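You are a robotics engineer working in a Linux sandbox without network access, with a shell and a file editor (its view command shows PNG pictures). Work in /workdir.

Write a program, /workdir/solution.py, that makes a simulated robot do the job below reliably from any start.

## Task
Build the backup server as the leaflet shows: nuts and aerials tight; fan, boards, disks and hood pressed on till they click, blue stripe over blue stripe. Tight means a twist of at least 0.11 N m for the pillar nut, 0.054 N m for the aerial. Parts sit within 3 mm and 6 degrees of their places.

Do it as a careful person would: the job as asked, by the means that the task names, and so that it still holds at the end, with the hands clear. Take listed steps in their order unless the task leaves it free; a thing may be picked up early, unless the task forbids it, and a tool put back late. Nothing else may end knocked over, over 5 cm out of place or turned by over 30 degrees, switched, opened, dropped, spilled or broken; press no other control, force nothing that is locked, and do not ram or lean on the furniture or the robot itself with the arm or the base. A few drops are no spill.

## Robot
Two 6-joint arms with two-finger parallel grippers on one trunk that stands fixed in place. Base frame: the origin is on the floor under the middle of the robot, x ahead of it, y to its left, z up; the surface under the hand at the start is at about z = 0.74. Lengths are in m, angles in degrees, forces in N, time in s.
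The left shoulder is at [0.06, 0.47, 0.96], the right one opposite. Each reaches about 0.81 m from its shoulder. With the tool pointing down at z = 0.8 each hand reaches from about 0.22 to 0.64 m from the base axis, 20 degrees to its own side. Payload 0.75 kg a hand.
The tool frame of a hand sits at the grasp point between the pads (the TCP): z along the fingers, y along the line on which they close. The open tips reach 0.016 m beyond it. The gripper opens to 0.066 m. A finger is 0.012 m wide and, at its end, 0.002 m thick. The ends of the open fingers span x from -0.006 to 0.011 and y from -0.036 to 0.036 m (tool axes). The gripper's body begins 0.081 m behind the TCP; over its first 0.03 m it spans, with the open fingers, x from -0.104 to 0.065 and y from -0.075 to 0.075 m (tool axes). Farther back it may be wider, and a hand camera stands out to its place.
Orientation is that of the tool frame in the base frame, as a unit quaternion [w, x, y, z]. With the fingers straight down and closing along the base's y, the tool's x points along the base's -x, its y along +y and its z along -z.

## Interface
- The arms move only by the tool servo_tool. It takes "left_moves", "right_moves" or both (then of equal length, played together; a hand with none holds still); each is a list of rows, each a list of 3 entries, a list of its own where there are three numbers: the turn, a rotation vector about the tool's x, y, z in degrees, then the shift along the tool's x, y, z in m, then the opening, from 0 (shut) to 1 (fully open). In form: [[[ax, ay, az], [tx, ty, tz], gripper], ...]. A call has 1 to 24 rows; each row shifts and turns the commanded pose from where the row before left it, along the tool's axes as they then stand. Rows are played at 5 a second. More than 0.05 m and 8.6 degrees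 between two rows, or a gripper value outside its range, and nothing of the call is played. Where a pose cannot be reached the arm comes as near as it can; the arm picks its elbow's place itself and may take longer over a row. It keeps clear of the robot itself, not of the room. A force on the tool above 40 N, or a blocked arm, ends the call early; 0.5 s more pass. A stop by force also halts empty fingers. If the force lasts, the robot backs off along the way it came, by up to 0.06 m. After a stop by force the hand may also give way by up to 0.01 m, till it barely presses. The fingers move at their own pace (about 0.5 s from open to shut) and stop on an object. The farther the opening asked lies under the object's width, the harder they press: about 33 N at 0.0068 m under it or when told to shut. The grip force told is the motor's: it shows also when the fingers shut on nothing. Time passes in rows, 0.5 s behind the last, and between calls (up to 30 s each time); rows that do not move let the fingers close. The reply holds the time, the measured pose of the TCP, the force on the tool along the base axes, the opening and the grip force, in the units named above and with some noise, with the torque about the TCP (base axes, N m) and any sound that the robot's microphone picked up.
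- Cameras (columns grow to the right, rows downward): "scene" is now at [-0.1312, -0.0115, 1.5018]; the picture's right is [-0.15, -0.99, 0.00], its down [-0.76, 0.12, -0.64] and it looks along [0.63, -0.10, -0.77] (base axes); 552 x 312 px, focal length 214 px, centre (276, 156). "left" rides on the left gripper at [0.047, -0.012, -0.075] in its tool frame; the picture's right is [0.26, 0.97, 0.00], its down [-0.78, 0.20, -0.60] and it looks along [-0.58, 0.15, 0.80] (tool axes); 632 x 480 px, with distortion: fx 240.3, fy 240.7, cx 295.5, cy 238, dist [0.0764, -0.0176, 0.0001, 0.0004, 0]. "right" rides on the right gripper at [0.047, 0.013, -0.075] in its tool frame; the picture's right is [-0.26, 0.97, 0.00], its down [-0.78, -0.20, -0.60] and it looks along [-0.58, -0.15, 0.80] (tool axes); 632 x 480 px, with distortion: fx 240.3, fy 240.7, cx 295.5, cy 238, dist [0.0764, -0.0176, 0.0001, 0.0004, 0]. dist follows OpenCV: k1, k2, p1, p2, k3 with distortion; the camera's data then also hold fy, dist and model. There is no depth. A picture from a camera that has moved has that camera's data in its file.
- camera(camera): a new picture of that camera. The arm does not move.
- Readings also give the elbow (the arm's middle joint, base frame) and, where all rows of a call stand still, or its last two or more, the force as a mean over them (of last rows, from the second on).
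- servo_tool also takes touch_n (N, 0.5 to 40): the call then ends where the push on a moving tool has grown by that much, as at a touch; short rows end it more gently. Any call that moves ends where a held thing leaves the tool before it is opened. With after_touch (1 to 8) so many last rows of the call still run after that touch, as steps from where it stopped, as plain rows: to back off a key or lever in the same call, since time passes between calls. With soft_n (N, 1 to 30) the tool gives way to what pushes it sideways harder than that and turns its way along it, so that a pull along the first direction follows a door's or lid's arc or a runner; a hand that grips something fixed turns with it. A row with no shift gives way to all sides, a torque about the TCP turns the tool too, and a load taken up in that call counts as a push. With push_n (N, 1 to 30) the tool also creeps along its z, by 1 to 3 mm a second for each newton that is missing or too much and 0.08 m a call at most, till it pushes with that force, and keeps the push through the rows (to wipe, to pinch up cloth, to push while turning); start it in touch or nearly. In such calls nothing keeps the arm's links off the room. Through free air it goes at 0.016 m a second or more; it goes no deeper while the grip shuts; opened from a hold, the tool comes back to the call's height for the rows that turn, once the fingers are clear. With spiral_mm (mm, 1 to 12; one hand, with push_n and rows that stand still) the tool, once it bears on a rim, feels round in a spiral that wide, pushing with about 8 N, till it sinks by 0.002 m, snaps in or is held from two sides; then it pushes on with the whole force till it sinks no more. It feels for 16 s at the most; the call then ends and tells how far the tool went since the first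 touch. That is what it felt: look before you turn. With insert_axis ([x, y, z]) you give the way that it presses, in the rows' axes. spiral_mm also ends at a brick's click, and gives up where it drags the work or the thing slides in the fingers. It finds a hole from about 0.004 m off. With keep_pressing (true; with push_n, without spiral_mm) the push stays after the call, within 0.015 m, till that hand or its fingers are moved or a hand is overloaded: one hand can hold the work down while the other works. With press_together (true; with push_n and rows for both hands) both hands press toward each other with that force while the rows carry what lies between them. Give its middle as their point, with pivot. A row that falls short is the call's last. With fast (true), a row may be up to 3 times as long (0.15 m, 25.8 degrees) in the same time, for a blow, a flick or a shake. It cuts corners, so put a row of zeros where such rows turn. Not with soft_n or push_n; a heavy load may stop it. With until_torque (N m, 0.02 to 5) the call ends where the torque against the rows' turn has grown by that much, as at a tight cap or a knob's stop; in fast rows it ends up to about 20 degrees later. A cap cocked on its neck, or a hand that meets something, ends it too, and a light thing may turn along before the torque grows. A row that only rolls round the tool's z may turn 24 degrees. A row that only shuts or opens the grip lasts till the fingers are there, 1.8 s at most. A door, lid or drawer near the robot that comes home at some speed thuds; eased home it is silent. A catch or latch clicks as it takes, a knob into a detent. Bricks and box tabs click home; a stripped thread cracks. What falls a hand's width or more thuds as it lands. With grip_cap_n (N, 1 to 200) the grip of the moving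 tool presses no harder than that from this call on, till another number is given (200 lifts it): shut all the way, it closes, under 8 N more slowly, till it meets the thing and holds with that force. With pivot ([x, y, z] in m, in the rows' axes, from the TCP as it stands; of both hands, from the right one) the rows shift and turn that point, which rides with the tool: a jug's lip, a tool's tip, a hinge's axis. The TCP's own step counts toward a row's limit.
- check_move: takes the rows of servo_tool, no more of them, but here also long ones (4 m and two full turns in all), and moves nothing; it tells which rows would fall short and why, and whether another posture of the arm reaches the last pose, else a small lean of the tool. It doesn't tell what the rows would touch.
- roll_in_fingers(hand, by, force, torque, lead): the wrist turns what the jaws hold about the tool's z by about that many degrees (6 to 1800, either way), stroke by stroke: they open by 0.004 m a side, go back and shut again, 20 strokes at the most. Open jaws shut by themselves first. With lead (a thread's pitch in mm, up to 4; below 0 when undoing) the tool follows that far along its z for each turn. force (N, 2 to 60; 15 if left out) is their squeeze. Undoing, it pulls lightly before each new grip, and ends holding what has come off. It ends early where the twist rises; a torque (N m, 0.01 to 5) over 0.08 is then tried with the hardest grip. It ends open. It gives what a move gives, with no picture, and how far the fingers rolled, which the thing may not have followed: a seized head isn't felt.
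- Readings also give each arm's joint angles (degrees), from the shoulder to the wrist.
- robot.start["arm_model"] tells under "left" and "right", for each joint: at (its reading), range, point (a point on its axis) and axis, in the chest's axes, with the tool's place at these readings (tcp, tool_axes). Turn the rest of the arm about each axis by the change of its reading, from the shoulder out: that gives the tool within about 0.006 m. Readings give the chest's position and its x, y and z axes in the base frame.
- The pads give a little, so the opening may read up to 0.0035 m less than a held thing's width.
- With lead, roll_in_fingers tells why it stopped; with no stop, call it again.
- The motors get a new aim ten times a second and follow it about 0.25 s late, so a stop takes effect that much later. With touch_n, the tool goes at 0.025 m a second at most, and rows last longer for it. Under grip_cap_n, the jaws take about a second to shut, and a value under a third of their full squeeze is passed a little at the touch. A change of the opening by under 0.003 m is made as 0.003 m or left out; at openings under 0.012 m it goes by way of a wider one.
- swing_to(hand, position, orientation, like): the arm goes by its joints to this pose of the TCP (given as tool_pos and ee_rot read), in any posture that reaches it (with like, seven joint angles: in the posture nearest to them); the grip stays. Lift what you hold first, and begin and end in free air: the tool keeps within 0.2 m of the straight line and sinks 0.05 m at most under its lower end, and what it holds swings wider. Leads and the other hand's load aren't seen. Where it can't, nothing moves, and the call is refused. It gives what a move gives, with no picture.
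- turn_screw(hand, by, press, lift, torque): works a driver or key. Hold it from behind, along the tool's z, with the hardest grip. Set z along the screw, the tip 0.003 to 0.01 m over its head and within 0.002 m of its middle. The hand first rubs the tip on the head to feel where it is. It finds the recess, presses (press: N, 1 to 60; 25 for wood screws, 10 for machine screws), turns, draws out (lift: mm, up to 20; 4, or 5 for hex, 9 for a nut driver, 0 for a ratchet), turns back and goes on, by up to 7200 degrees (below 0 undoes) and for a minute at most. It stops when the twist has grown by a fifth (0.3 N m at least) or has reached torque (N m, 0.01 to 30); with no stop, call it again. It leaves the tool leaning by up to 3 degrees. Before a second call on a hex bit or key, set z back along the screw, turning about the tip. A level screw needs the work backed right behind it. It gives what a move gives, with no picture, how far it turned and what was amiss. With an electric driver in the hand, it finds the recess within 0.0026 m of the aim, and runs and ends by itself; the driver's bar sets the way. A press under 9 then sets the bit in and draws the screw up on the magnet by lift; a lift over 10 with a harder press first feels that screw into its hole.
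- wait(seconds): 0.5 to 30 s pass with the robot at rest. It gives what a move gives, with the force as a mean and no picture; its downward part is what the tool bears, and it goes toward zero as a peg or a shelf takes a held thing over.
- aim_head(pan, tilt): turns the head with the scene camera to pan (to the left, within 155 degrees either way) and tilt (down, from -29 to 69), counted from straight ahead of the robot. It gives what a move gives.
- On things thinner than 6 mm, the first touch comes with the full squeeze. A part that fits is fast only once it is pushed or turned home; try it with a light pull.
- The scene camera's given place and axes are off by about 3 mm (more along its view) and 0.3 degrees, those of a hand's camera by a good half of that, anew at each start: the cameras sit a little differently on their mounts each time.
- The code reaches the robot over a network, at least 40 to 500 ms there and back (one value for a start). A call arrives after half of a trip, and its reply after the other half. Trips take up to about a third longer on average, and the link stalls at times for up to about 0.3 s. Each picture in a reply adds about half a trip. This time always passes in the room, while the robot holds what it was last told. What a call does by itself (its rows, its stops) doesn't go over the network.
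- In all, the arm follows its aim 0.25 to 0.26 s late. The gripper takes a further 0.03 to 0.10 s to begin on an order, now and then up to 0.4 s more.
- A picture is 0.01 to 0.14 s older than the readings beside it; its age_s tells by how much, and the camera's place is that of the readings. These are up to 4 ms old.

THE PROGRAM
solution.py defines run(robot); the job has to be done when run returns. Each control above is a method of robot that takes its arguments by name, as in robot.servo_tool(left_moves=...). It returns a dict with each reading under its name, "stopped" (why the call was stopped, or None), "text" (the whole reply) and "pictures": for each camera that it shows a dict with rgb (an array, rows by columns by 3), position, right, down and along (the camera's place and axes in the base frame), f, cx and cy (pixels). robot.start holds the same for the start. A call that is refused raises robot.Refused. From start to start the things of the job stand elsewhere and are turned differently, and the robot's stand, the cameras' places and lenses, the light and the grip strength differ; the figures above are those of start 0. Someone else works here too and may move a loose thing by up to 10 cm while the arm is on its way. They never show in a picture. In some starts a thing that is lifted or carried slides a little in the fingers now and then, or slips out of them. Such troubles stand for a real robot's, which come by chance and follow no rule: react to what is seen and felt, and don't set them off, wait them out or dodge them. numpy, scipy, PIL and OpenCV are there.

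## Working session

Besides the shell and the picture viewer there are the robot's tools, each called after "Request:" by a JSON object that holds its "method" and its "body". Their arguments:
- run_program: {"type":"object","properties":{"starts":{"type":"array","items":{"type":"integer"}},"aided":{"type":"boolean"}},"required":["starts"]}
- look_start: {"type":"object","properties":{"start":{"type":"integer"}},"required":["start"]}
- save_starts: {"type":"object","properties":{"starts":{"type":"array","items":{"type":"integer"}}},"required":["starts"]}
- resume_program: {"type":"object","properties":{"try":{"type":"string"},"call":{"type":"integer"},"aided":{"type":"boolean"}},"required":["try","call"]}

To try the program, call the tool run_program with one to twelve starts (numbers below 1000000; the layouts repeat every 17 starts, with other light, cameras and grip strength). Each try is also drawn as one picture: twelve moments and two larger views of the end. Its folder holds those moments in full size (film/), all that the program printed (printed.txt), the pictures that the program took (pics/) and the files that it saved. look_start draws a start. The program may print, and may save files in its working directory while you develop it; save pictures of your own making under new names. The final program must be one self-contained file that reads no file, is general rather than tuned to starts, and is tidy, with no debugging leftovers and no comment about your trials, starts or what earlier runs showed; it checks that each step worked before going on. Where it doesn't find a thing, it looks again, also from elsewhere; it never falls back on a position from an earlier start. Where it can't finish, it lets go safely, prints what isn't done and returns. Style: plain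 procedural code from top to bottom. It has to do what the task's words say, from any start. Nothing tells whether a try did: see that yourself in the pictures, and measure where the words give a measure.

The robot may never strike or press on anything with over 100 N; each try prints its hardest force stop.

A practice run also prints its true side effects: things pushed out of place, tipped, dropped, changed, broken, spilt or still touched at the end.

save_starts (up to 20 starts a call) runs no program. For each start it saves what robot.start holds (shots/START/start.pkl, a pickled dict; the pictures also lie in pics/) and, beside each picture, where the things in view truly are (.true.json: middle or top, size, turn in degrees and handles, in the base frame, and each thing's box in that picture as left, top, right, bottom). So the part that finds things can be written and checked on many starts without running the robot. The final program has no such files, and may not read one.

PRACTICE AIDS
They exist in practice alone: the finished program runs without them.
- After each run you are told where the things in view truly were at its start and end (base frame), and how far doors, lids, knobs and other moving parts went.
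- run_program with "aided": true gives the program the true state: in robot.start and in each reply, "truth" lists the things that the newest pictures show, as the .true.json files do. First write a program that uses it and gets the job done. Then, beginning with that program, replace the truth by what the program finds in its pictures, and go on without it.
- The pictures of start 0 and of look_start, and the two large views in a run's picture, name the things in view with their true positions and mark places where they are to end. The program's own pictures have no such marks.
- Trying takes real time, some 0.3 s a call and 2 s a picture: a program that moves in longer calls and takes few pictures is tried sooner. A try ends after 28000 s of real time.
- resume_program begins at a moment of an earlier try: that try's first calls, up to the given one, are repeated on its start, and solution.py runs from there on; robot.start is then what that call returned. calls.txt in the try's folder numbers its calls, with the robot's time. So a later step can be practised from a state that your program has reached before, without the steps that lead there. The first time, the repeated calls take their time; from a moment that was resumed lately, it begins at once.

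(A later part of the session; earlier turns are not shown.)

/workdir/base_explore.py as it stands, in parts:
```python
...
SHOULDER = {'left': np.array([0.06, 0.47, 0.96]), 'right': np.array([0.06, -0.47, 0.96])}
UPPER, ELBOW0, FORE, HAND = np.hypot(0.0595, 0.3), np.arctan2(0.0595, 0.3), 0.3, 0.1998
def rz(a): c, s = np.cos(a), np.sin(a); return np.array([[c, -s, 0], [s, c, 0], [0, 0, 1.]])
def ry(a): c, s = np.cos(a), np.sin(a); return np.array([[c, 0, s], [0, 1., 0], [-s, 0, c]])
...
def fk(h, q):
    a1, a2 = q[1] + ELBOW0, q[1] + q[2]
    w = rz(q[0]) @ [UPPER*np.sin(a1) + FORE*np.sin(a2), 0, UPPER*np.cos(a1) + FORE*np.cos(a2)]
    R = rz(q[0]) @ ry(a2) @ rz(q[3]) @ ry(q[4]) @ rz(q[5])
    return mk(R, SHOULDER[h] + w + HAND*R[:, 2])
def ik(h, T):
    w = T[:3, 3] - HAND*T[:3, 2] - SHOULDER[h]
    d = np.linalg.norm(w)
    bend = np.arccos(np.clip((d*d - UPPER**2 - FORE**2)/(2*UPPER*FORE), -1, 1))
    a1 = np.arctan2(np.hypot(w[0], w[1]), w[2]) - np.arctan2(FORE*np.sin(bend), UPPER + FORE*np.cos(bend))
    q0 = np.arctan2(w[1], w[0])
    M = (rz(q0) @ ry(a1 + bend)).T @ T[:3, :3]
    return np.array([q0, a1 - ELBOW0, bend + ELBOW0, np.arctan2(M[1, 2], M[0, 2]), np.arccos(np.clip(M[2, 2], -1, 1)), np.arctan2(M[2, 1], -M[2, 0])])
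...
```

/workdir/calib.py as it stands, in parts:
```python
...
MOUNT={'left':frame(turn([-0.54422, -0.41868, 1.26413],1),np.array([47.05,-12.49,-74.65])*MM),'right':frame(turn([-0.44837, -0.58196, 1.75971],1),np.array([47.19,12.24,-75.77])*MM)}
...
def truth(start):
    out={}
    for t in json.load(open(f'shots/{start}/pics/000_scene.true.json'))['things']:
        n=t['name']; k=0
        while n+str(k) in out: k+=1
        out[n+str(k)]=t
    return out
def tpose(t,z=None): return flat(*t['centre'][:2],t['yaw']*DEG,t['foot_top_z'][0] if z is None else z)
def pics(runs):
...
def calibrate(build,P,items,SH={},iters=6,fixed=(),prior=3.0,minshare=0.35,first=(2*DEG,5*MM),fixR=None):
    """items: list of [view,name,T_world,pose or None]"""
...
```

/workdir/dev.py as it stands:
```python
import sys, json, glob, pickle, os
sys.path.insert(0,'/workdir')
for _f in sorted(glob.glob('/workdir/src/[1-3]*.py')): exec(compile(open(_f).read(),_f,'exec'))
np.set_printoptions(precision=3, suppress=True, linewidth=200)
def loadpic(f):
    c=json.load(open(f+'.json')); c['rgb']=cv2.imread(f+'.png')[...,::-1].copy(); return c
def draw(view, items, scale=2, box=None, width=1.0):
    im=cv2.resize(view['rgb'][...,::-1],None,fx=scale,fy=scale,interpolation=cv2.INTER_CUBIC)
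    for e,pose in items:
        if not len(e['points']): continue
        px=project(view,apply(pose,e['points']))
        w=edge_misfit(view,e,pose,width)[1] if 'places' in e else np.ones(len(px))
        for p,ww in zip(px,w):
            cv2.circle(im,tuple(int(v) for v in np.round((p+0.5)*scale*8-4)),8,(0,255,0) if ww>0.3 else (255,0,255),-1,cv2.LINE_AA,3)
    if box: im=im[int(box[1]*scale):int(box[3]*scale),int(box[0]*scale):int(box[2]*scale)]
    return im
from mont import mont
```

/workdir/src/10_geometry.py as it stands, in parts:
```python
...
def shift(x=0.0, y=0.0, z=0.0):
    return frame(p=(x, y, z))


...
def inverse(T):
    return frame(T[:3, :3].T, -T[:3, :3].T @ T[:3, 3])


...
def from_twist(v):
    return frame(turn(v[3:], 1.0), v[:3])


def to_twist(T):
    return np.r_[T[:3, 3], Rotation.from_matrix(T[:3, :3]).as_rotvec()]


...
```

View /workdir/v/a.png

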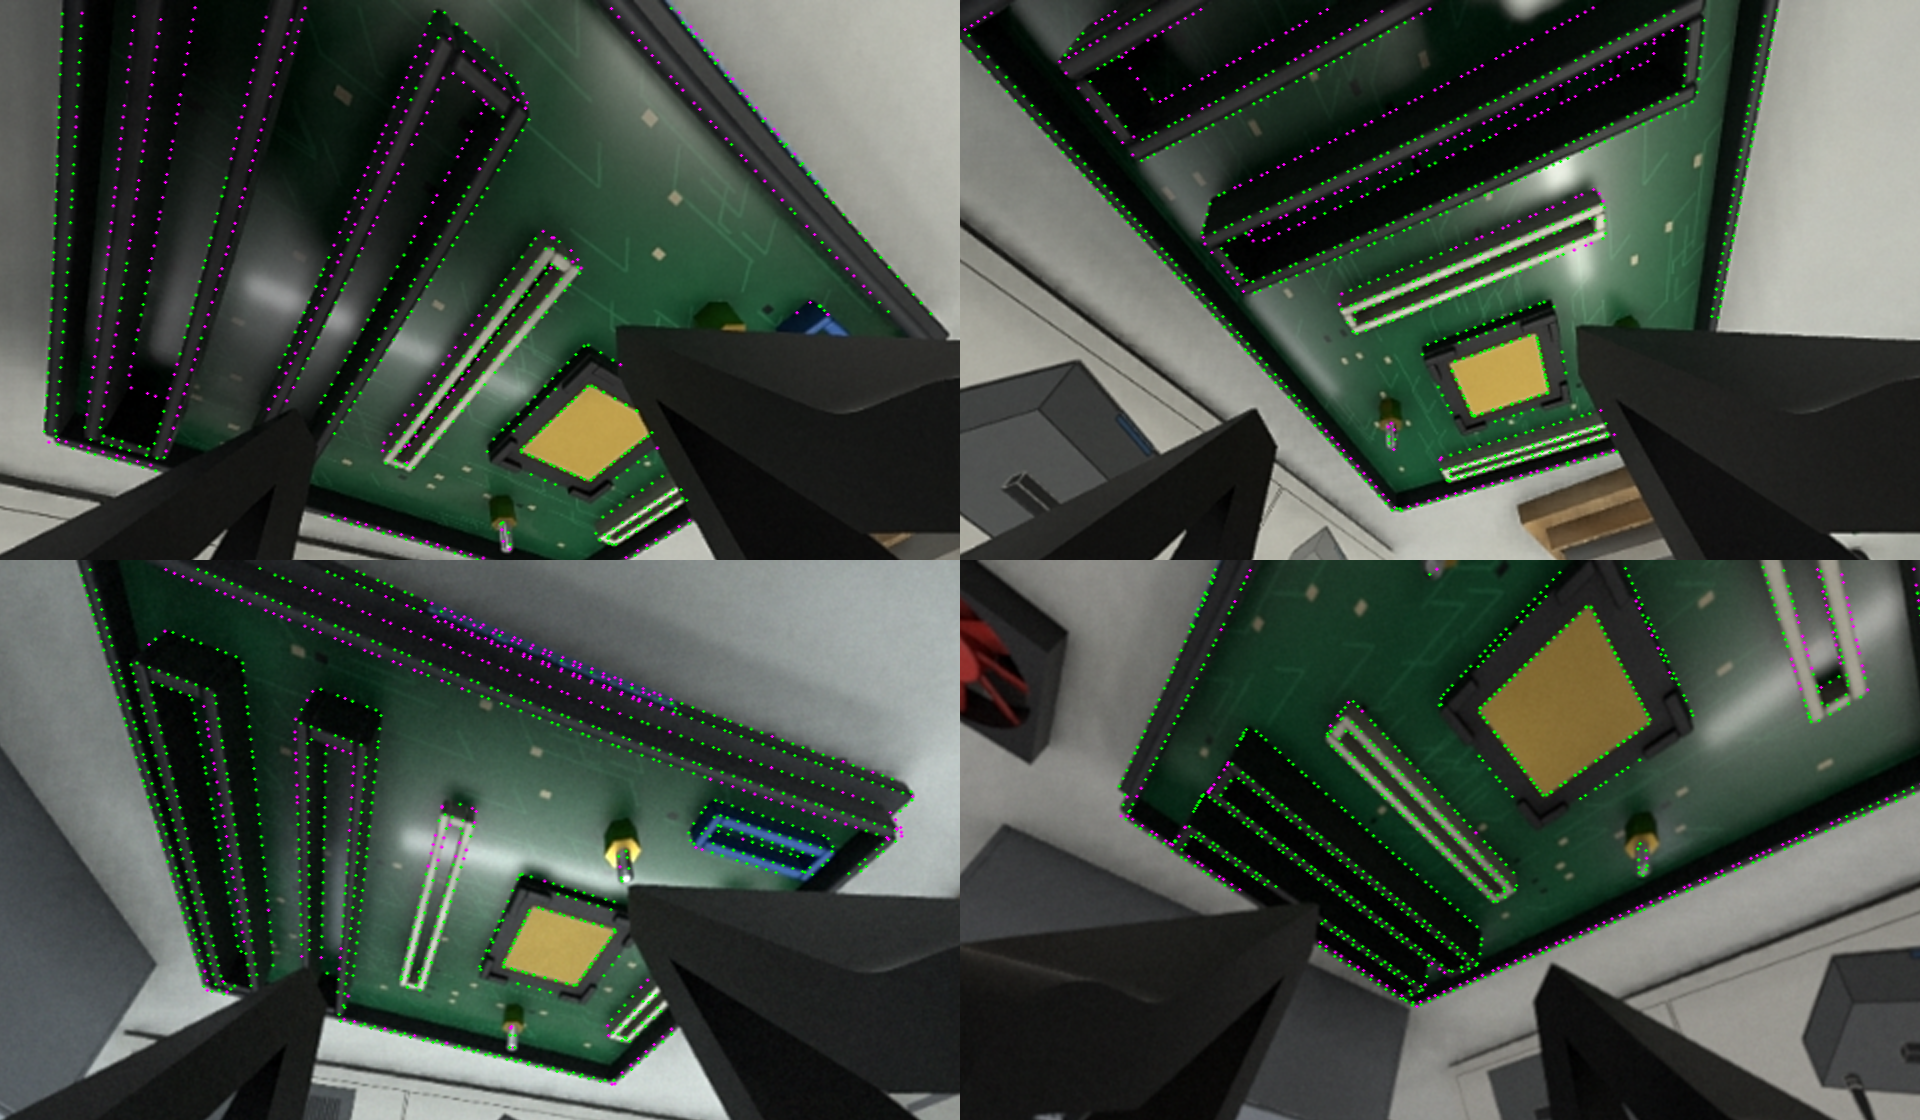

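```bash
cd /workdir; cat > c_case2.py <<'E'
from calib import *
from models_p import *
P={'base_z': 6.78, 'wall_a': 94.58, 'wall_b': 69.6, 'wall_t': 2.05, 'wall_z': 18.52, 'pcb_z': 9.4, 'st_x': 0, 'str_a': 29.44, 'str_0': 2.88, 'str_1': 7.54, 'g_x': -32.98, 'g_y': -0.04, 'so_a': 22.27, 'g_z': 14.0, 'g_a': 15.18, 'gu_z': 17.0, 'st_b': 44.1, 'hex_z': 18.89, 'st_r': 2, 'st_z': 29.91, 'm0_x': -79.16, 'm1_x': 13.12, 'm_y': -0.04, 'm_a': 4.78, 'm_b': 37.72, 'm_t': 2.46, 'm_z': 16.54, 'w_x': -68.09, 'w_y': -55.17, 'w_a': 17.77, 'w_b': 4.73, 'w_t': 2.37, 'w_z': 16.58, 'b0_x': 45.15, 'b1_x': 77.16, 'b_y': -0.09, 'b_a': 7.87, 'b_b': 53.22, 'b_t': 2.65, 'b_z': 26.54}
V=pics(['005_start0','006_start6','006_start10'])
V=[v for k,v in enumerate(V) if k>29 or k<6]
items=[[v,'server case0',tpose(truth(v['start'])['server case0']),None] for v in V]
calibrate(case,P,items,iters=3,minshare=0.35,fixed=('st_r','st_x','gu_z'))
pickle.dump([(dict((k,i[0][k]) for k in ('h','run','read','cmd','told')),i[2],i[3],i[4]['told'] if i[4] else None) for i in items],open('casefits.pkl','wb'))
E
python3 c_case2.py | tail -3
cat > kerr.py <<'E'
from calib import *
from base_explore import ik,fk,SHOULDER
from scipy.optimize import least_squares
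D=pickle.load(open('casefits.pkl','rb'))
for run in ('006_start6','006_start10'):
  for h in HANDS:
    d=[x for x in D if x[0]['run']==run and x[0]['h']==h and x[2] is not None]
    print(run,h,len(d))
    for v,T,pose,H in d:
        qt=ik(h,T@inverse(pose)@inverse(MOUNT[h])); qr=ik(h,v['told']@inverse(MOUNT[h])); qc=ik(h,v['cmd'])
        E=T@inverse(pose)@inverse(MOUNT[h]); R=v['told']@inverse(MOUNT[h])
        if run=='006_start6': print((qr/DEG).round(0),'true-read',((qt-qr)/DEG).round(2),'read-cmd',((qr-qc)/DEG).round(1),((E-R)[:3,3]*1000).round(1), ((R-v['read'])[:3,3]*1000).round(1))
E
python3 kerr.py
```

```text
2 88 / 92 share 0.612 step 0.32
{'base_z': 7.01, 'wall_a': 94.65, 'wall_b': 69.63, 'wall_t': 2.05, 'wall_z': 18.66, 'pcb_z': 9.52, 'st_x': 0, 'str_a': 30.25, 'str_0': 2.64, 'str_1': 7.34, 'g_x': -33.0, 'g_y': -0.04, 'so_a': 22.27, 'g_z': 14.15, 'g_a': 15.18, 'gu_z': 17.0, 'st_b': 44.04, 'hex_z': 20.73, 'st_r': 2, 'st_z': 28.79, 'm0_x': -79.16, 'm1_x': 13.13, 'm_y': -0.03, 'm_a': 4.78, 'm_b': 37.73, 'm_t': 2.46, 'm_z': 16.68, 'w_x': -68.09, 'w_y': -55.17, 'w_a': 17.8, 'w_b': 4.73, 'w_t': 2.38, 'w_z': 16.75, 'b0_x': 45.18, 'b1_x': 77.19, 'b_y': -0.06, 'b_a': 7.88, 'b_b': 53.23, 'b_t': 2.65, 'b_z': 26.65}
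loose {'str_0': 0.23}
006_start6 left 22
[-59.  43.  58.  17.  81. -91.] true-read [-1.35 -0.53  1.28  0.86 -2.35 -2.83] read-cmd [0.3 0.  0.1 0.2 0.2 0.2] [-6.5 -9.4 -0.9] [ 0.7 -0.9  0.3]
[-55.  45.  50.  16.  93. -93.] true-read [-1.62 -1.09  2.49  1.21 -3.13 -3.41] read-cmd [-0.2 -0.   0.   0.5  0.3  0.2] [-6.8 -9.3 -2. ] [-0.1 -0.3  0.4]
[-61.  20. 101.  33.  51. -96.] true-read [-1.69 -0.36  0.9   1.14 -1.76 -3.32] read-cmd [ 0.3  1.1 -0.7  0.1  0.5  0. ] [ -9.5 -10.1   0. ] [-0.5  0.   0.1]
[-41.  48.  53.   3.  71. -58.] true-read [-1.04 -2.22  4.4   1.16 -4.48 -2.63] read-cmd [-0.  -0.2  0.3  0.2  0.  -0.3] [-5.1 -5.2  0.5] [-0.4 -1.   0.4]
[-66.  40.  71.  31.  65. -88.] true-read [-1.44 -0.05  0.52  1.09 -1.67 -2.96] read-cmd [-0.2  0.9  0.4  0.3 -0.4 -0.5] [ -8.6 -10.6  -0.4] [-0.1  0.4  0.4]
[-48.  25.  92.   1.  38. -22.] true-read [-1.37 -1.16  2.34  2.37 -3.4  -3.78] read-cmd [-0.1  1.2 -0.4  0.3  0.1 -0.3] [-6.6 -4.9  1.7] [-1.2 -0.8  0. ]
[-63.  41.  72.  24.  59. -50.] true-read [-1.34 -0.57  1.43  1.34 -2.32 -3.16] read-cmd [ 0.  -0.1  0.3  0.2  0.3  0.1] [-8.3 -8.3  0.1] [ 0.8 -0.1  0.2]
[-63.  41.  62.  19.  65. -65.] true-read [-1.36 -0.28  0.91  1.34 -2.02 -3.01] read-cmd [ 0.3  0.8 -0.3  0.6  0.5  0.3] [-7.5 -9.1  0.2] [-0.2 -0.3  0.4]
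[-52.  47.  50.   5.  82. -23.] true-read [-1.25 -1.97  3.9   1.29 -4.08 -2.89] read-cmd [-0.   0.3 -0.8  0.2  0.5 -0.3] [-5.9 -5.6 -0.5] [-0.1 -0.9  0.1]
[-50.  47.  46.  12.  79. -38.] true-read [-1.32 -2.23  4.5   1.56 -4.21 -3.33] read-cmd [-0.3  1.  -1.6  0.1  1.2  0.4] [-6.6 -6.1  0.2] [0.5 0.1 0.5]
[-52.  25.  87.   9.  47. -35.] true-read [-1.47 -1.01  1.97  2.02 -2.81 -3.64] read-cmd [ 0.1  1.1 -0.6  0.5  0.6 -0.3] [-7.3 -6.4  1.5] [-0.6  0.3 -0.1]
[-40.  21.  97. -14.  47.  17.] true-read [-1.26 -1.39  2.27  1.6  -3.29 -2.96] read-cmd [-0.   1.1 -0.5  0.3  0.2 -0.2] [-4.4 -2.6  1.2] [-0.8  0.5 -0.6]
[-47.  21. 102.   0.  28.  17.] true-read [-1.31 -1.1   2.19  3.09 -3.32 -4.5 ] read-cmd [ 0.2 -0.5 -0.3  0.5  0.4 -0.4] [-6.3 -3.9  2.4] [ 0.2  0.3 -0.2]
[-43.  55.  46. -11.  63.  24.] true-read [-0.84 -2.68  5.53  1.09 -5.37 -1.79] read-cmd [-0.3  0.6 -0.9  0.2  0.8 -0.3] [-3.9 -2.2  0.3] [ 0.2 -0.3  0.2]
[-44.  38.  80. -17.  42.  31.] true-read [-1.04 -1.49  3.25  1.09 -4.58 -2.09] read-cmd [ 0.3  1.4 -0.9  0.6  1.1 -0.4] [-4.4 -2.   0.4] [-0.7  1.2 -0.7]
[-38.  39.  76. -22.  44.  68.] true-read [-0.74 -1.61  3.42  0.68 -4.52 -1.43] read-cmd [-0.2 -0.1 -0.1  0.4  0.6 -0.3] [-2.6 -0.   0.2] [-0.3 -0.   0.3]
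[-55.  39.  63.   2.  70.  32.] true-read [-1.11 -1.77  3.48  1.57 -4.31 -2.9 ] read-cmd [ 0.1 -0.5  1.   0.1 -0.4  0.4] [-4.4 -4.3  0.3] [ 0.   0.3 -0.1]
[-37.  36.  73. -19.  68.  58.] true-read [-0.74 -1.83  3.44  0.88 -4.33 -1.6 ] read-cmd [-0.   1.3 -0.4  0.3  0.  -0.1] [-2.2 -1.  -1.4] [-1.2  0.4  0.1]
[-41.  42.  67.  -7.  58.  52.] true-read [-0.82 -2.02  4.    1.25 -4.72 -2.26] read-cmd [ 0.4  0.3 -0.1 -0.1  0.2  0.5] [-3.3 -1.8  0.7] [ 1.2 -0.2 -0. ]
[-30.  30.  83. -29.  67.  85.] true-read [-0.66 -1.82  3.38  0.6  -4.33 -1.12] read-cmd [-0.2  0.9 -0.2  0.5 -0.  -0.5] [-2.2  0.4 -2.7] [-0.9 -0.   0.1]
[-42.  52.  47. -13.  86.  76.] true-read [-0.58 -2.52  5.03  0.74 -5.18 -1.35] read-cmd [ 0.1  0.4 -1.1 -0.   0.9  0.1] [-1.6 -2.1 -2.3] [1.2 0.1 0.1]
[-39.  52.  49. -17.  79.  75.] true-read [-0.6  -2.48  4.96  0.74 -5.13 -1.21] read-cmd [-0.1  1.5 -2.3  0.5  1.3 -0.1] [-1.6 -1.7 -1.8] [ 0.6 -0.2 -0.2]
006_start6 right 20
[ 61.  51.  55. -24.  66.  81.] true-read [-0.13  1.73 -2.01 -1.72  2.49  1.18] read-cmd [ 0.1  1.4 -0.3  0.1 -0.2 -0.1] [ 5.5 -6.  -5.3] [-0.4  0.1 -0.4]
[ 56.  48.  49. -13.  65.  48.] true-read [ 0.06  1.77 -2.03 -1.76  2.41  1.38] read-cmd [ 0.3  1.1  0.5 -0.1 -0.   0.5] [ 3.4 -4.9 -7.6] [-0.9  1.1  1.4]
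[ 60.  44.  55. -17.  72.  61.] true-read [-0.05  1.53 -1.54 -1.8   2.23  1.37] read-cmd [ 0.2  1.1  0.   0.  -0.5 -0.2] [ 4.6 -5.9 -6. ] [-0.7 -0.3 -0.2]
[ 64.  51.  53. -29.  64.  80.] true-read [-0.16  1.76 -2.09 -1.53  2.47  1.02] read-cmd [ 0.1 -0.4  0.7  0.2 -0.1 -0.3] [ 5.9 -5.5 -5.3] [0.2 0.6 0.4]
[ 61.  54.  50. -17.  67.  39.] true-read [-0.08  1.8  -2.1  -1.74  2.59  1.27] read-cmd [ 0.3 -0.4  0.4 -0.  -0.   0.5] [ 4.7 -6.3 -6.5] [-0.8  0.6  0.3]
[ 61.  30.  79. -19.  61.  44.] true-read [-0.29  1.2  -0.61 -1.79  1.41  1.39] read-cmd [-0.5  0.8  0.   0.2 -0.2 -0.4] [ 6.2 -6.5 -6.4] [-1.4 -0.4 -0.8]
[54. 52. 43. -8. 73. 39.] true-read [ 0.04  1.97 -2.5  -1.83  2.73  1.4 ] read-cmd [ 0.3 -0.4  0.8 -0.  -0.3  0.5] [ 3.4 -5.7 -7.2] [-1.1  1.5  0.2]
[52. 46. 57.  7. 67. -3.] true-read [ 0.25  0.32  0.88 -2.15  0.04  1.57] read-cmd [ 0.5  1.2 -0.1 -0.1 -0.3  0.3] [ 0.3 -6.6 -9. ] [-1.1  0.3 -0. ]
[51. 37. 69.  1. 59. 19.] true-read [ 0.17  0.81  0.05 -2.12  0.71  1.78] read-cmd [ 0.4  1.2 -0.3  0.1 -0.  -0.4] [ 1.4 -5.8 -8.9] [-1.   0.1 -0.6]
[49. 46. 47. -1. 80. 14.] true-read [ 0.07  1.07 -0.7  -1.82  1.41  1.46] read-cmd [ 0.1 -0.2  0.3  0.2 -0.  -0. ] [ 2.1 -6.1 -7.2] [-0.4  0.3 -0.1]
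[ 63.  43.  69. -19.  44.  19.] true-read [-0.09  1.42 -1.18 -1.71  1.96  1.45] read-cmd [ 0.   0.6  0.1  0.  -0.1 -0.3] [ 4.6 -5.3 -8.8] [-0.5  0.4 -0.3]
[57. 51. 47. -9. 55. 10.] true-read [ 0.03  1.8  -2.23 -1.42  2.71  1.21] read-cmd [ 0.  -0.4  0.7 -0.2  0.1  0.6] [ 2.6 -4.4 -9.1] [-1.   1.4  0.2]
[ 48.  49.  50.  16.  68. -33.] true-read [ 0.07  1.39 -1.48 -1.66  2.28  1.5 ] read-cmd [ 0.2  0.8  0.8  0.2 -0.6 -0.1] [ 0.2 -5.5 -8.9] [-1.2  0.6  0.5]
[ 55.  40.  64.   2.  67. -36.] true-read [ 0.12  0.49  0.69 -2.03  0.38  1.58] read-cmd [-0.1  1.2 -0.2  0.3 -0.4  0.2] [ 1.3 -7.3 -9. ] [-0.8 -0.3 -0.4]
[ 48.  32.  80.  15.  56. -52.] true-read [-0.16  1.47 -1.36 -1.51  2.36  1.23] read-cmd [ 0.2  0.8  0.1  0.1 -0.4  0.2] [ 1.4 -5.5 -8.6] [-1.6  0.7  0.2]
[ 45.  47.  49.  18.  73. -63.] true-read [-0.05  1.6  -1.85 -1.42  2.53  1.41] read-cmd [ 0.5 -0.8  1.5  0.1 -0.7  0.2] [ 0.7 -5.6 -8.8] [-0.8  0.8  0.4]
[ 59.  46.  49.  -9.  83. -24.] true-read [ 0.25  0.07  1.56 -2.34 -0.07  2.1 ] read-cmd [-0.  -0.7  1.   0.1 -0.4 -0.1] [ 1.7 -7.8 -7.5] [-0.6 -0.1 -0. ]
[ 36.  50.  43.  21.  78. -60.] true-read [ 0.12  2.64 -3.97 -1.65  3.68  2.06] read-cmd [-0.3 -0.5  0.9  0.1 -0.2  0.1] [ 0.5 -3.8 -8.4] [-1.2  1.4  0.8]
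[ 47.  23.  94.  16.  46. -63.] true-read [-0.24  1.55 -1.41 -1.34  2.38  1.06] read-cmd [ 0.1  0.7 -0.1  0.3 -0.3 -0.2] [ 1.5 -4.2 -8.5] [-1.4 -0.7 -0.4]
[ 55.  56.  43.   6.  76. -75.] true-read [-0.1   1.55 -1.84 -1.59  2.71  1.26] read-cmd [ 0.  -0.3  0.6 -0.1 -0.3  0.4] [ 2.1 -7.8 -7.1] [-0.3  0.5  0.7]
006_start10 left 22
006_start10 right 18
```

```bash
cd /workdir; cat > kerr.py <<'E'
from calib import *
from base_explore import ik,fk,SHOULDER,UPPER,ELBOW0,FORE,HAND,rz,ry
from scipy.optimize import least_squares
D=[x for x in pickle.load(open('casefits.pkl','rb')) if x[2] is not None and x[0]['run']!='005_start0']
def grav(q):
    R0=rz(q[0]); e=R0@ry(q[1])@[0.0595,0,0.3]; R2=R0@ry(q[1]+q[2]); w=e+R2@[0,0,0.3]; R3=R2@rz(q[3]); R4=R3@ry(q[4]); R5=R4@rz(q[5])
    ms=[(0.8,e*0.7,1),(0.75,e+(w-e)*0.55,2),(0.95,w+R5@[0,0,0.085],4)]
    ax=[Z,R0[:,1],R0[:,1],R2[:,2],R3[:,1],R4[:,2]]; pt=[0*Z,0*Z,e,w,w,w]
    return np.array([sum(m*np.cross(c-pt[j],-9.81*Z)@ax[j] for m,c,k in ms if k>=j or (k==4)) for j in range(6)])
groups=sorted({(x[0]['run'],x[0]['h']) for x in D}); runs=sorted({x[0]['run'] for x in D})
for src in ('told','read'):
 for mode in (0,1,2,3):
  rows=[]
  for v,T,pose,H in D:
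    h=v['h']; qr=ik(h,v['told']@inverse(MOUNT[h]) if src=='told' else v['read']); rows.append((h,groups.index((v['run'],h)),runs.index(v['run']),qr,grav(qr),np.sign(ik(h,v['cmd'])-ik(h,v['read'])),T,pose))
  n0=19
  def res(x,full=False):
    out=[]
    for h,g,r,q,tau,sg,T,pose in rows:
        a=x[n0+6+15*g:][:15]; c=x[n0+3*r:][:3]
        qq=q+a[:6]*DEG+(mode>0)*x[:6]*tau*DEG+(mode>1)*(x[6:12]*sg*DEG+x[12:18]*np.sign(tau.round(3))*DEG)
        C=shift(*(a[12:15]*MM*(mode>2)))@fk(h,qq)@MOUNT[h]@from_twist(np.r_[a[6:9]*MM,a[9:12]*DEG])
        Ct=T@from_twist(np.r_[c[0]*MM,c[1]*MM,x[18]*MM,0,0,c[2]*DEG])@inverse(pose)
        E1,E2=C@inverse(MOUNT[h]),Ct@inverse(MOUNT[h])
        out.append(np.r_[(E1-E2)[:3,3]/MM,to_twist(E1@inverse(E2))[3:]/DEG*3])
    if full: return np.array(out)
    pri=np.r_[[5]*6,[1]*12,2,[.4,.4,.3]*2,([3]*6+[1.5,1.5,2]+[.2]*3+[5]*3)*4]
    return np.r_[np.ravel(out),x/pri*0.5]
  r=least_squares(res,np.zeros(n0+6+60),loss='soft_l1'); R=res(r.x,True)
  print(src,mode,'rms',(np.sqrt((R**2).mean(0))/[1,1,1,3,3,3]).round(2),'sag',r.x[:6].round(2),'bl',r.x[6:12].round(2),r.x[12:18].round(2),'z',r.x[18].round(1))
  if mode in(1,3) and src=='told':
    for g in range(4): print('   ',groups[g],r.x[n0+6+15*g:][:15].round(2))
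E
python3 kerr.py
```

```text
told 0 rms [0.49 0.4  0.51 0.17 0.2  0.06] sag [0. 0. 0. 0. 0. 0.] bl [0. 0. 0. 0. 0. 0.] [0. 0. 0. 0. 0. 0.] z 1.2
told 1 rms [0.49 0.4  0.51 0.17 0.2  0.06] sag [ 0.    0.01  0.07  0.35  0.2  -0.  ] bl [ 0.  0. -0. -0.  0. -0.] [-0.  0.  0. -0.  0.  0.] z 0.8
    ('006_start10', 'left') [-0.65 -0.11  0.    1.92 -0.51 -1.34 -0.09 -1.26 -4.75 -0.19  0.12  0.08 -0.    0.    0.  ]
    ('006_start10', 'right') [ 1.63  0.13 -0.1  -3.8  -0.88 -4.25  1.12 -0.35  1.03  0.01  0.   -0.04  0.    0.    0.  ]
    ('006_start6', 'left') [-1.13 -0.35  0.06  0.85 -2.4  -1.22  0.16 -2.45 -1.57 -0.15  0.17  0.11  0.   -0.    0.  ]
    ('006_start6', 'right') [-0.36  0.24 -0.49 -1.63  2.17  2.26  0.79 -2.88  2.23 -0.31 -0.16 -0.12  0.    0.    0.  ]
told 2 rms [0.48 0.41 0.51 0.17 0.2  0.06] sag [ 0.    0.02  0.05  0.25  0.22 -0.  ] bl [ 0.   -0.01 -0.   -0.02 -0.01  0.  ] [ 0.   -0.02 -0.02  0.01 -0.01  0.  ] z 0.8
told 3 rms [0.46 0.38 0.5  0.17 0.19 0.06] sag [ 0.    0.01 -0.    0.21  0.3  -0.  ] bl [-0.   -0.01 -0.   -0.02 -0.   -0.  ] [ 0.    0.05 -0.01  0.01  0.   -0.  ] z 0.2
    ('006_start10', 'left') [-0.81 -0.07  0.32  1.93 -0.59 -1.24  0.02 -1.6  -4.6  -0.19  0.09  0.06  1.23  0.48  0.31]
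    ('006_start10', 'right') [ 1.12  0.41 -0.16 -3.79 -0.89 -4.48  1.08 -0.15  1.1   0.07  0.05 -0.   -5.23  1.73  0.13]
    ('006_start6', 'left') [-0.24 -0.08 -0.06  0.83 -2.33 -1.15  0.15 -2.   -1.62 -0.1   0.16  0.1  -8.73  0.21 -0.51]
    ('006_start6', 'right') [ 0.43  0.21 -0.2  -1.63  2.18  2.23  0.77 -2.77  2.04 -0.3  -0.15 -0.11  6.03 -0.03 -1.1 ]
read 0 rms [0.53 0.47 0.64 0.18 0.23 0.11] sag [0. 0. 0. 0. 0. 0.] bl [0. 0. 0. 0. 0. 0.] [0. 0. 0. 0. 0. 0.] z 1.4
read 1 rms [0.52 0.46 0.63 0.18 0.23 0.1 ] sag [ 0.    0.04 -0.31 -0.5  -0.11 -0.  ] bl [ 0. -0. -0. -0.  0. -0.] [-0.  0.  0. -0.  0.  0.] z 3.3
read 2 rms [0.51 0.42 0.61 0.18 0.22 0.09] sag [ 0.    0.03 -0.2  -0.4  -0.1  -0.  ] bl [0.01 0.01 0.05 0.09 0.03 0.06] [ 0.   -0.1   0.27  0.04  0.01  0.  ] z 2.5
read 3 rms [0.49 0.39 0.6  0.18 0.22 0.09] sag [ 0.    0.04 -0.19 -0.34 -0.14 -0.  ] bl [0.   0.01 0.04 0.09 0.04 0.06] [-0.   -0.15  0.3   0.04  0.03  0.  ] z 1.3
```

```bash
cd /workdir && ls -la . src v | head -120 && cat src/10_geometry.py src/20_shapes.py
```

```text
.:
total 196
drwxr-xr-x  8 agent agent   4096 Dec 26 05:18 .
drwxr-xr-x 22 root  root    4096 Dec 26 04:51 ..
-rw-r--r--  1 agent agent   4035 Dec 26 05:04 ba0.py
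-rw-r--r--  1 agent agent   3578 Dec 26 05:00 base_explore.py
-rw-r--r--  1 agent agent    387 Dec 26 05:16 c_case.py
-rw-r--r--  1 agent agent   1033 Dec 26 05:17 c_case2.py
-rw-r--r--  1 agent agent   3739 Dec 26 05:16 calib.py
-rw-r--r--  1 agent agent 105620 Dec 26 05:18 casefits.pkl
-rw-r--r--  1 agent agent    969 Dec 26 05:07 dev.py
-rw-r--r--  1 agent agent   1905 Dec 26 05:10 fing0.py
-rw-r--r--  1 agent agent   3713 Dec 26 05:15 fing1.py
-rw-r--r--  1 agent agent   2074 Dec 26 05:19 kerr.py
-rw-r--r--  1 agent agent   1071 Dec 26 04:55 kin.py
-rw-r--r--  1 agent agent   1596 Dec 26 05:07 models_p.py
-rw-r--r--  1 agent agent    942 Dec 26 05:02 mont.py
drwxr-xr-x  2 agent agent   4096 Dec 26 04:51 pics
drwxr-xr-x  8 agent agent   4096 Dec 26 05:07 runs
drwxr-xr-x 39 agent agent   4096 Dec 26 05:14 shots
-rw-r--r--  1 agent agent   4590 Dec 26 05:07 solution.py
drwxr-xr-x  2 agent agent   4096 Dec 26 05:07 src
drwxr-xr-x  3 agent agent   4096 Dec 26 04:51 start0
-rw-r--r--  1 agent agent    528 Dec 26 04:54 truth_tab.py
drwxr-xr-x  2 agent agent   4096 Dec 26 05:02 v

src:
total 32
drwxr-xr-x 2 agent agent  4096 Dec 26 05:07 .
drwxr-xr-x 8 agent agent  4096 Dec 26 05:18 ..
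-rw-r--r-- 1 agent agent  1430 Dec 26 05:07 10_geometry.py
-rw-r--r-- 1 agent agent  5443 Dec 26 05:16 20_shapes.py
-rw-r--r-- 1 agent agent 11969 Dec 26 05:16 30_vision.py

v:
total 6528
drwxr-xr-x 2 agent agent    4096 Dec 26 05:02 .
drwxr-xr-x 8 agent agent    4096 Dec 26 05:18 ..
-rw-r--r-- 1 agent agent 2564303 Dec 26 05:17 a.png
-rw-r--r-- 1 agent agent 1922234 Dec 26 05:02 b.png
-rw-r--r-- 1 agent agent 2181719 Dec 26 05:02 c.png
import numpy as np
import cv2
from scipy.spatial import ConvexHull
from scipy.spatial.transform import Rotation

MM = 0.001
DEG = np.pi / 180
TABLE_Z = 0.74
HANDS = ("left", "right")
X, Y, Z = np.eye(3)


# ---------------------------------------------------------------- frames

def turn(axis, angle):
    return Rotation.from_rotvec(np.asarray(axis, float) * angle).as_matrix()


def frame(R=np.eye(3), p=(0, 0, 0)):
    T = np.eye(4)
    T[:3, :3] = R
    T[:3, 3] = p
    return T


def shift(x=0.0, y=0.0, z=0.0):
    return frame(p=(x, y, z))


def spin(axis, angle):
    return frame(turn(axis, angle))


def flat(x, y, yaw, z=TABLE_Z):
    return frame(turn(Z, yaw), (x, y, z))


def inverse(T):
    return frame(T[:3, :3].T, -T[:3, :3].T @ T[:3, 3])


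def apply(T, points):
    return np.asarray(points) @ T[:3, :3].T + T[:3, 3]


def from_twist(v):
    return frame(turn(v[3:], 1.0), v[:3])


def to_twist(T):
    return np.r_[T[:3, 3], Rotation.from_matrix(T[:3, :3]).as_rotvec()]


def adjoint(T):
    """Takes a twist in the frame T to the same twist in T's parent frame."""
    R = T[:3, :3]
    return np.block([[R, np.cross(T[:3, 3], R.T).T], [np.zeros((3, 3)), R]])


def heading(T):
    return np.arctan2(T[1, 0], T[0, 0])


def wrap(angle):
    return (angle + np.pi) % (2 * np.pi) - np.pi


def norm(v):
    return np.linalg.norm(v, axis=-1)


def unit(v):
    return v / np.maximum(norm(v), 1e-12)[..., None]


# ---------------------------------------------------------------- solids

# Colour of a face that looks up, colour of one that looks sideways, and how far its brightness may stray.
LOOKS = {
    "table": ((175, 177, 170), (175, 177, 170), 25),
    "black": ((52, 52, 52), (20, 20, 20), 8),
    "board": ((38, 92, 58), (25, 70, 38), 8),
    "dark": ((22, 22, 22), (15, 15, 15), 5),
    "gold": ((195, 160, 70), (195, 160, 70), 10),
    "white": ((195, 193, 175), (75, 78, 62), 10),
    "blue": ((45, 72, 125), (18, 38, 68), 5),
    "red": ((150, 42, 42), (105, 25, 25), 10),
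    "wood": ((180, 142, 98), (110, 80, 48), 10),
    "hood": ((122, 130, 143), (58, 58, 60), 10),
    "grey": ((78, 78, 78), (26, 26, 26), 8),
    "brass": ((165, 130, 35), (135, 105, 20), 30),
    "steel": ((190, 190, 190), (115, 115, 112), 60),
    "label": ((135, 130, 118), (135, 130, 118), 20),
    "finger": ((22, 22, 22), (22, 22, 22), 10),
}


def block(x, y, half_x, half_y, z0, z1, look, seen=True):
    """A box, in mm. One that is not `seen` only hides what lies behind it."""
    return [dict(middle=np.array([x, y, (z0 + z1) / 2]) * MM, half=np.array([half_x, half_y, (z1 - z0) / 2]) * MM,
                 look=look, seen=seen, taper=None)]


def rod(x, y, radius, z0, z1, look, seen=True, taper=1.0):
    return [dict(block(x, y, radius, radius, z0, z1, look, seen)[0], taper=taper)]


def fence(x, y, half_x, half_y, wall, z0, z1, look):
    """Four walls round a rectangle with these outer measures."""
    return [solid for s in (-1, 1) for solid in
            block(x + s * (half_x - wall / 2), y, wall / 2, half_y, z0, z1, look)
            + block(x, y + s * (half_y - wall / 2), half_x - wall, wall / 2, z0, z1, look)]


def circle(count):
    angles = np.arange(count) * 2 * np.pi / count
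    return np.c_[np.cos(angles), np.sin(angles), np.zeros(count)]


def solid_corners(solid):
    if "corners" in solid:
        return solid["corners"]
    if solid["taper"] is None:
        corners = np.array([[x, y, z] for x in (-1, 1) for y in (-1, 1) for z in (-1, 1)])
    else:
        corners = np.r_[circle(14) - Z, circle(14) * solid["taper"] + Z]
    return solid["middle"] + corners * solid["half"]


def solid_edges(solid):
    """Points along the edges of a solid, and the step from each to the next."""
    if not solid["seen"]:
        return np.zeros((0, 3)), np.zeros((0, 3))
    half, points, steps = solid["half"], [], []
    if solid["taper"] is None:
        for a, b, c in ((0, 1, 2), (1, 2, 0), (2, 0, 1)):
            count = int(2 * half[a] / (1.5 * MM))
            along = np.outer((np.arange(count) + 0.5) * 2 / max(count, 1) - 1, np.eye(3)[a])
            for side in (np.eye(3)[b] * i + np.eye(3)[c] * j for i in (-1, 1) for j in (-1, 1)):
                points.append(along + side)
                steps.append(np.tile(np.eye(3)[a] * 2 / max(count, 1), (count, 1)))
    else:
        ring = circle(max(12, int(2 * np.pi * half[0] / (1.5 * MM))))
        for size, end in ((1.0, -Z), (solid["taper"], Z)):
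            points.append(ring * size + end)
            steps.append(np.cross(Z, ring) * size * 2 * np.pi / len(ring))
    return solid["middle"] + np.vstack(points) * half, np.vstack(steps) * half


def rod_outline(solid, eye):
    """Points along the two outlines of a rod, as seen from `eye`."""
    middle, half = solid["middle"], solid["half"]
    count = int(2 * half[2] / (1.5 * MM))
    apart = (eye - middle) / half
    slope, mean = (solid["taper"] - 1) / 2, (solid["taper"] + 1) / 2
    cosine = (mean + slope * apart[2]) / max(norm(apart[:2]), 1e-9)
    if count == 0 or abs(cosine) > 0.9:
        return np.zeros((0, 3)), np.zeros((0, 3))
    height = np.tile((np.arange(count) + 0.5) * 2 / count - 1, 2)[:, None]
    angle = np.arctan2(apart[1], apart[0]) + np.repeat([-1, 1], count) * np.arccos(cosine)
    out = np.c_[np.cos(angle), np.sin(angle), np.zeros(2 * count)]
    return middle + (out * (mean + slope * height) + Z * height) * half, (out * slope + Z) * half * 2 / count


def make_shape(solids):
    planes = [np.unique(ConvexHull(solid_corners(s)).equations.round(7), axis=0) for s in solids]
    edges = [solid_edges(s) for s in solids]
    corners = np.vstack([solid_corners(s) for s in solids])
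    return dict(solids=solids, planes=np.vstack(planes), first=np.cumsum([0] + [len(p) for p in planes])[:-1],
                points=np.vstack([e[0] for e in edges]), steps=np.vstack([e[1] for e in edges]),
                owner=np.concatenate([np.full(len(e[0]), i) for i, e in enumerate(edges)]),
                looks=np.array([np.hstack(LOOKS[s["look"]]) for s in solids], float),
                low=corners.min(0), high=corners.max(0))


def hull(corners, look):
    """A convex solid round these corners (mm) that only hides things."""
    return [dict(corners=np.array(corners, float) * MM, look=look, seen=False, taper=None)]


def finger_shape(side):
    """A finger in the tool's axes, with its pad in the plane y = 0."""
    wedge = [(9, -0.3, 17.3), (-2.4, -0.3, 17.3), (9, 1.5, 17.3), (25.5, 1, -42), (21, 30, -45),
             (-24, 5, -45), (-22, 30, -45), (-15, -0.3, -56)]
    base = [(x, y, z) for y in (3.5, 26) for x, z in ((23, -40.5), (28.5, -45), (29.5, -51), (23, -72), (-25, -72), (-25, -45))]
    return make_shape([s for part in (wedge, base) for s in hull(np.array(part) * (1, side, 1), "finger")])


FINGERS = {side: finger_shape(side) for side in (-1, 1)}
```

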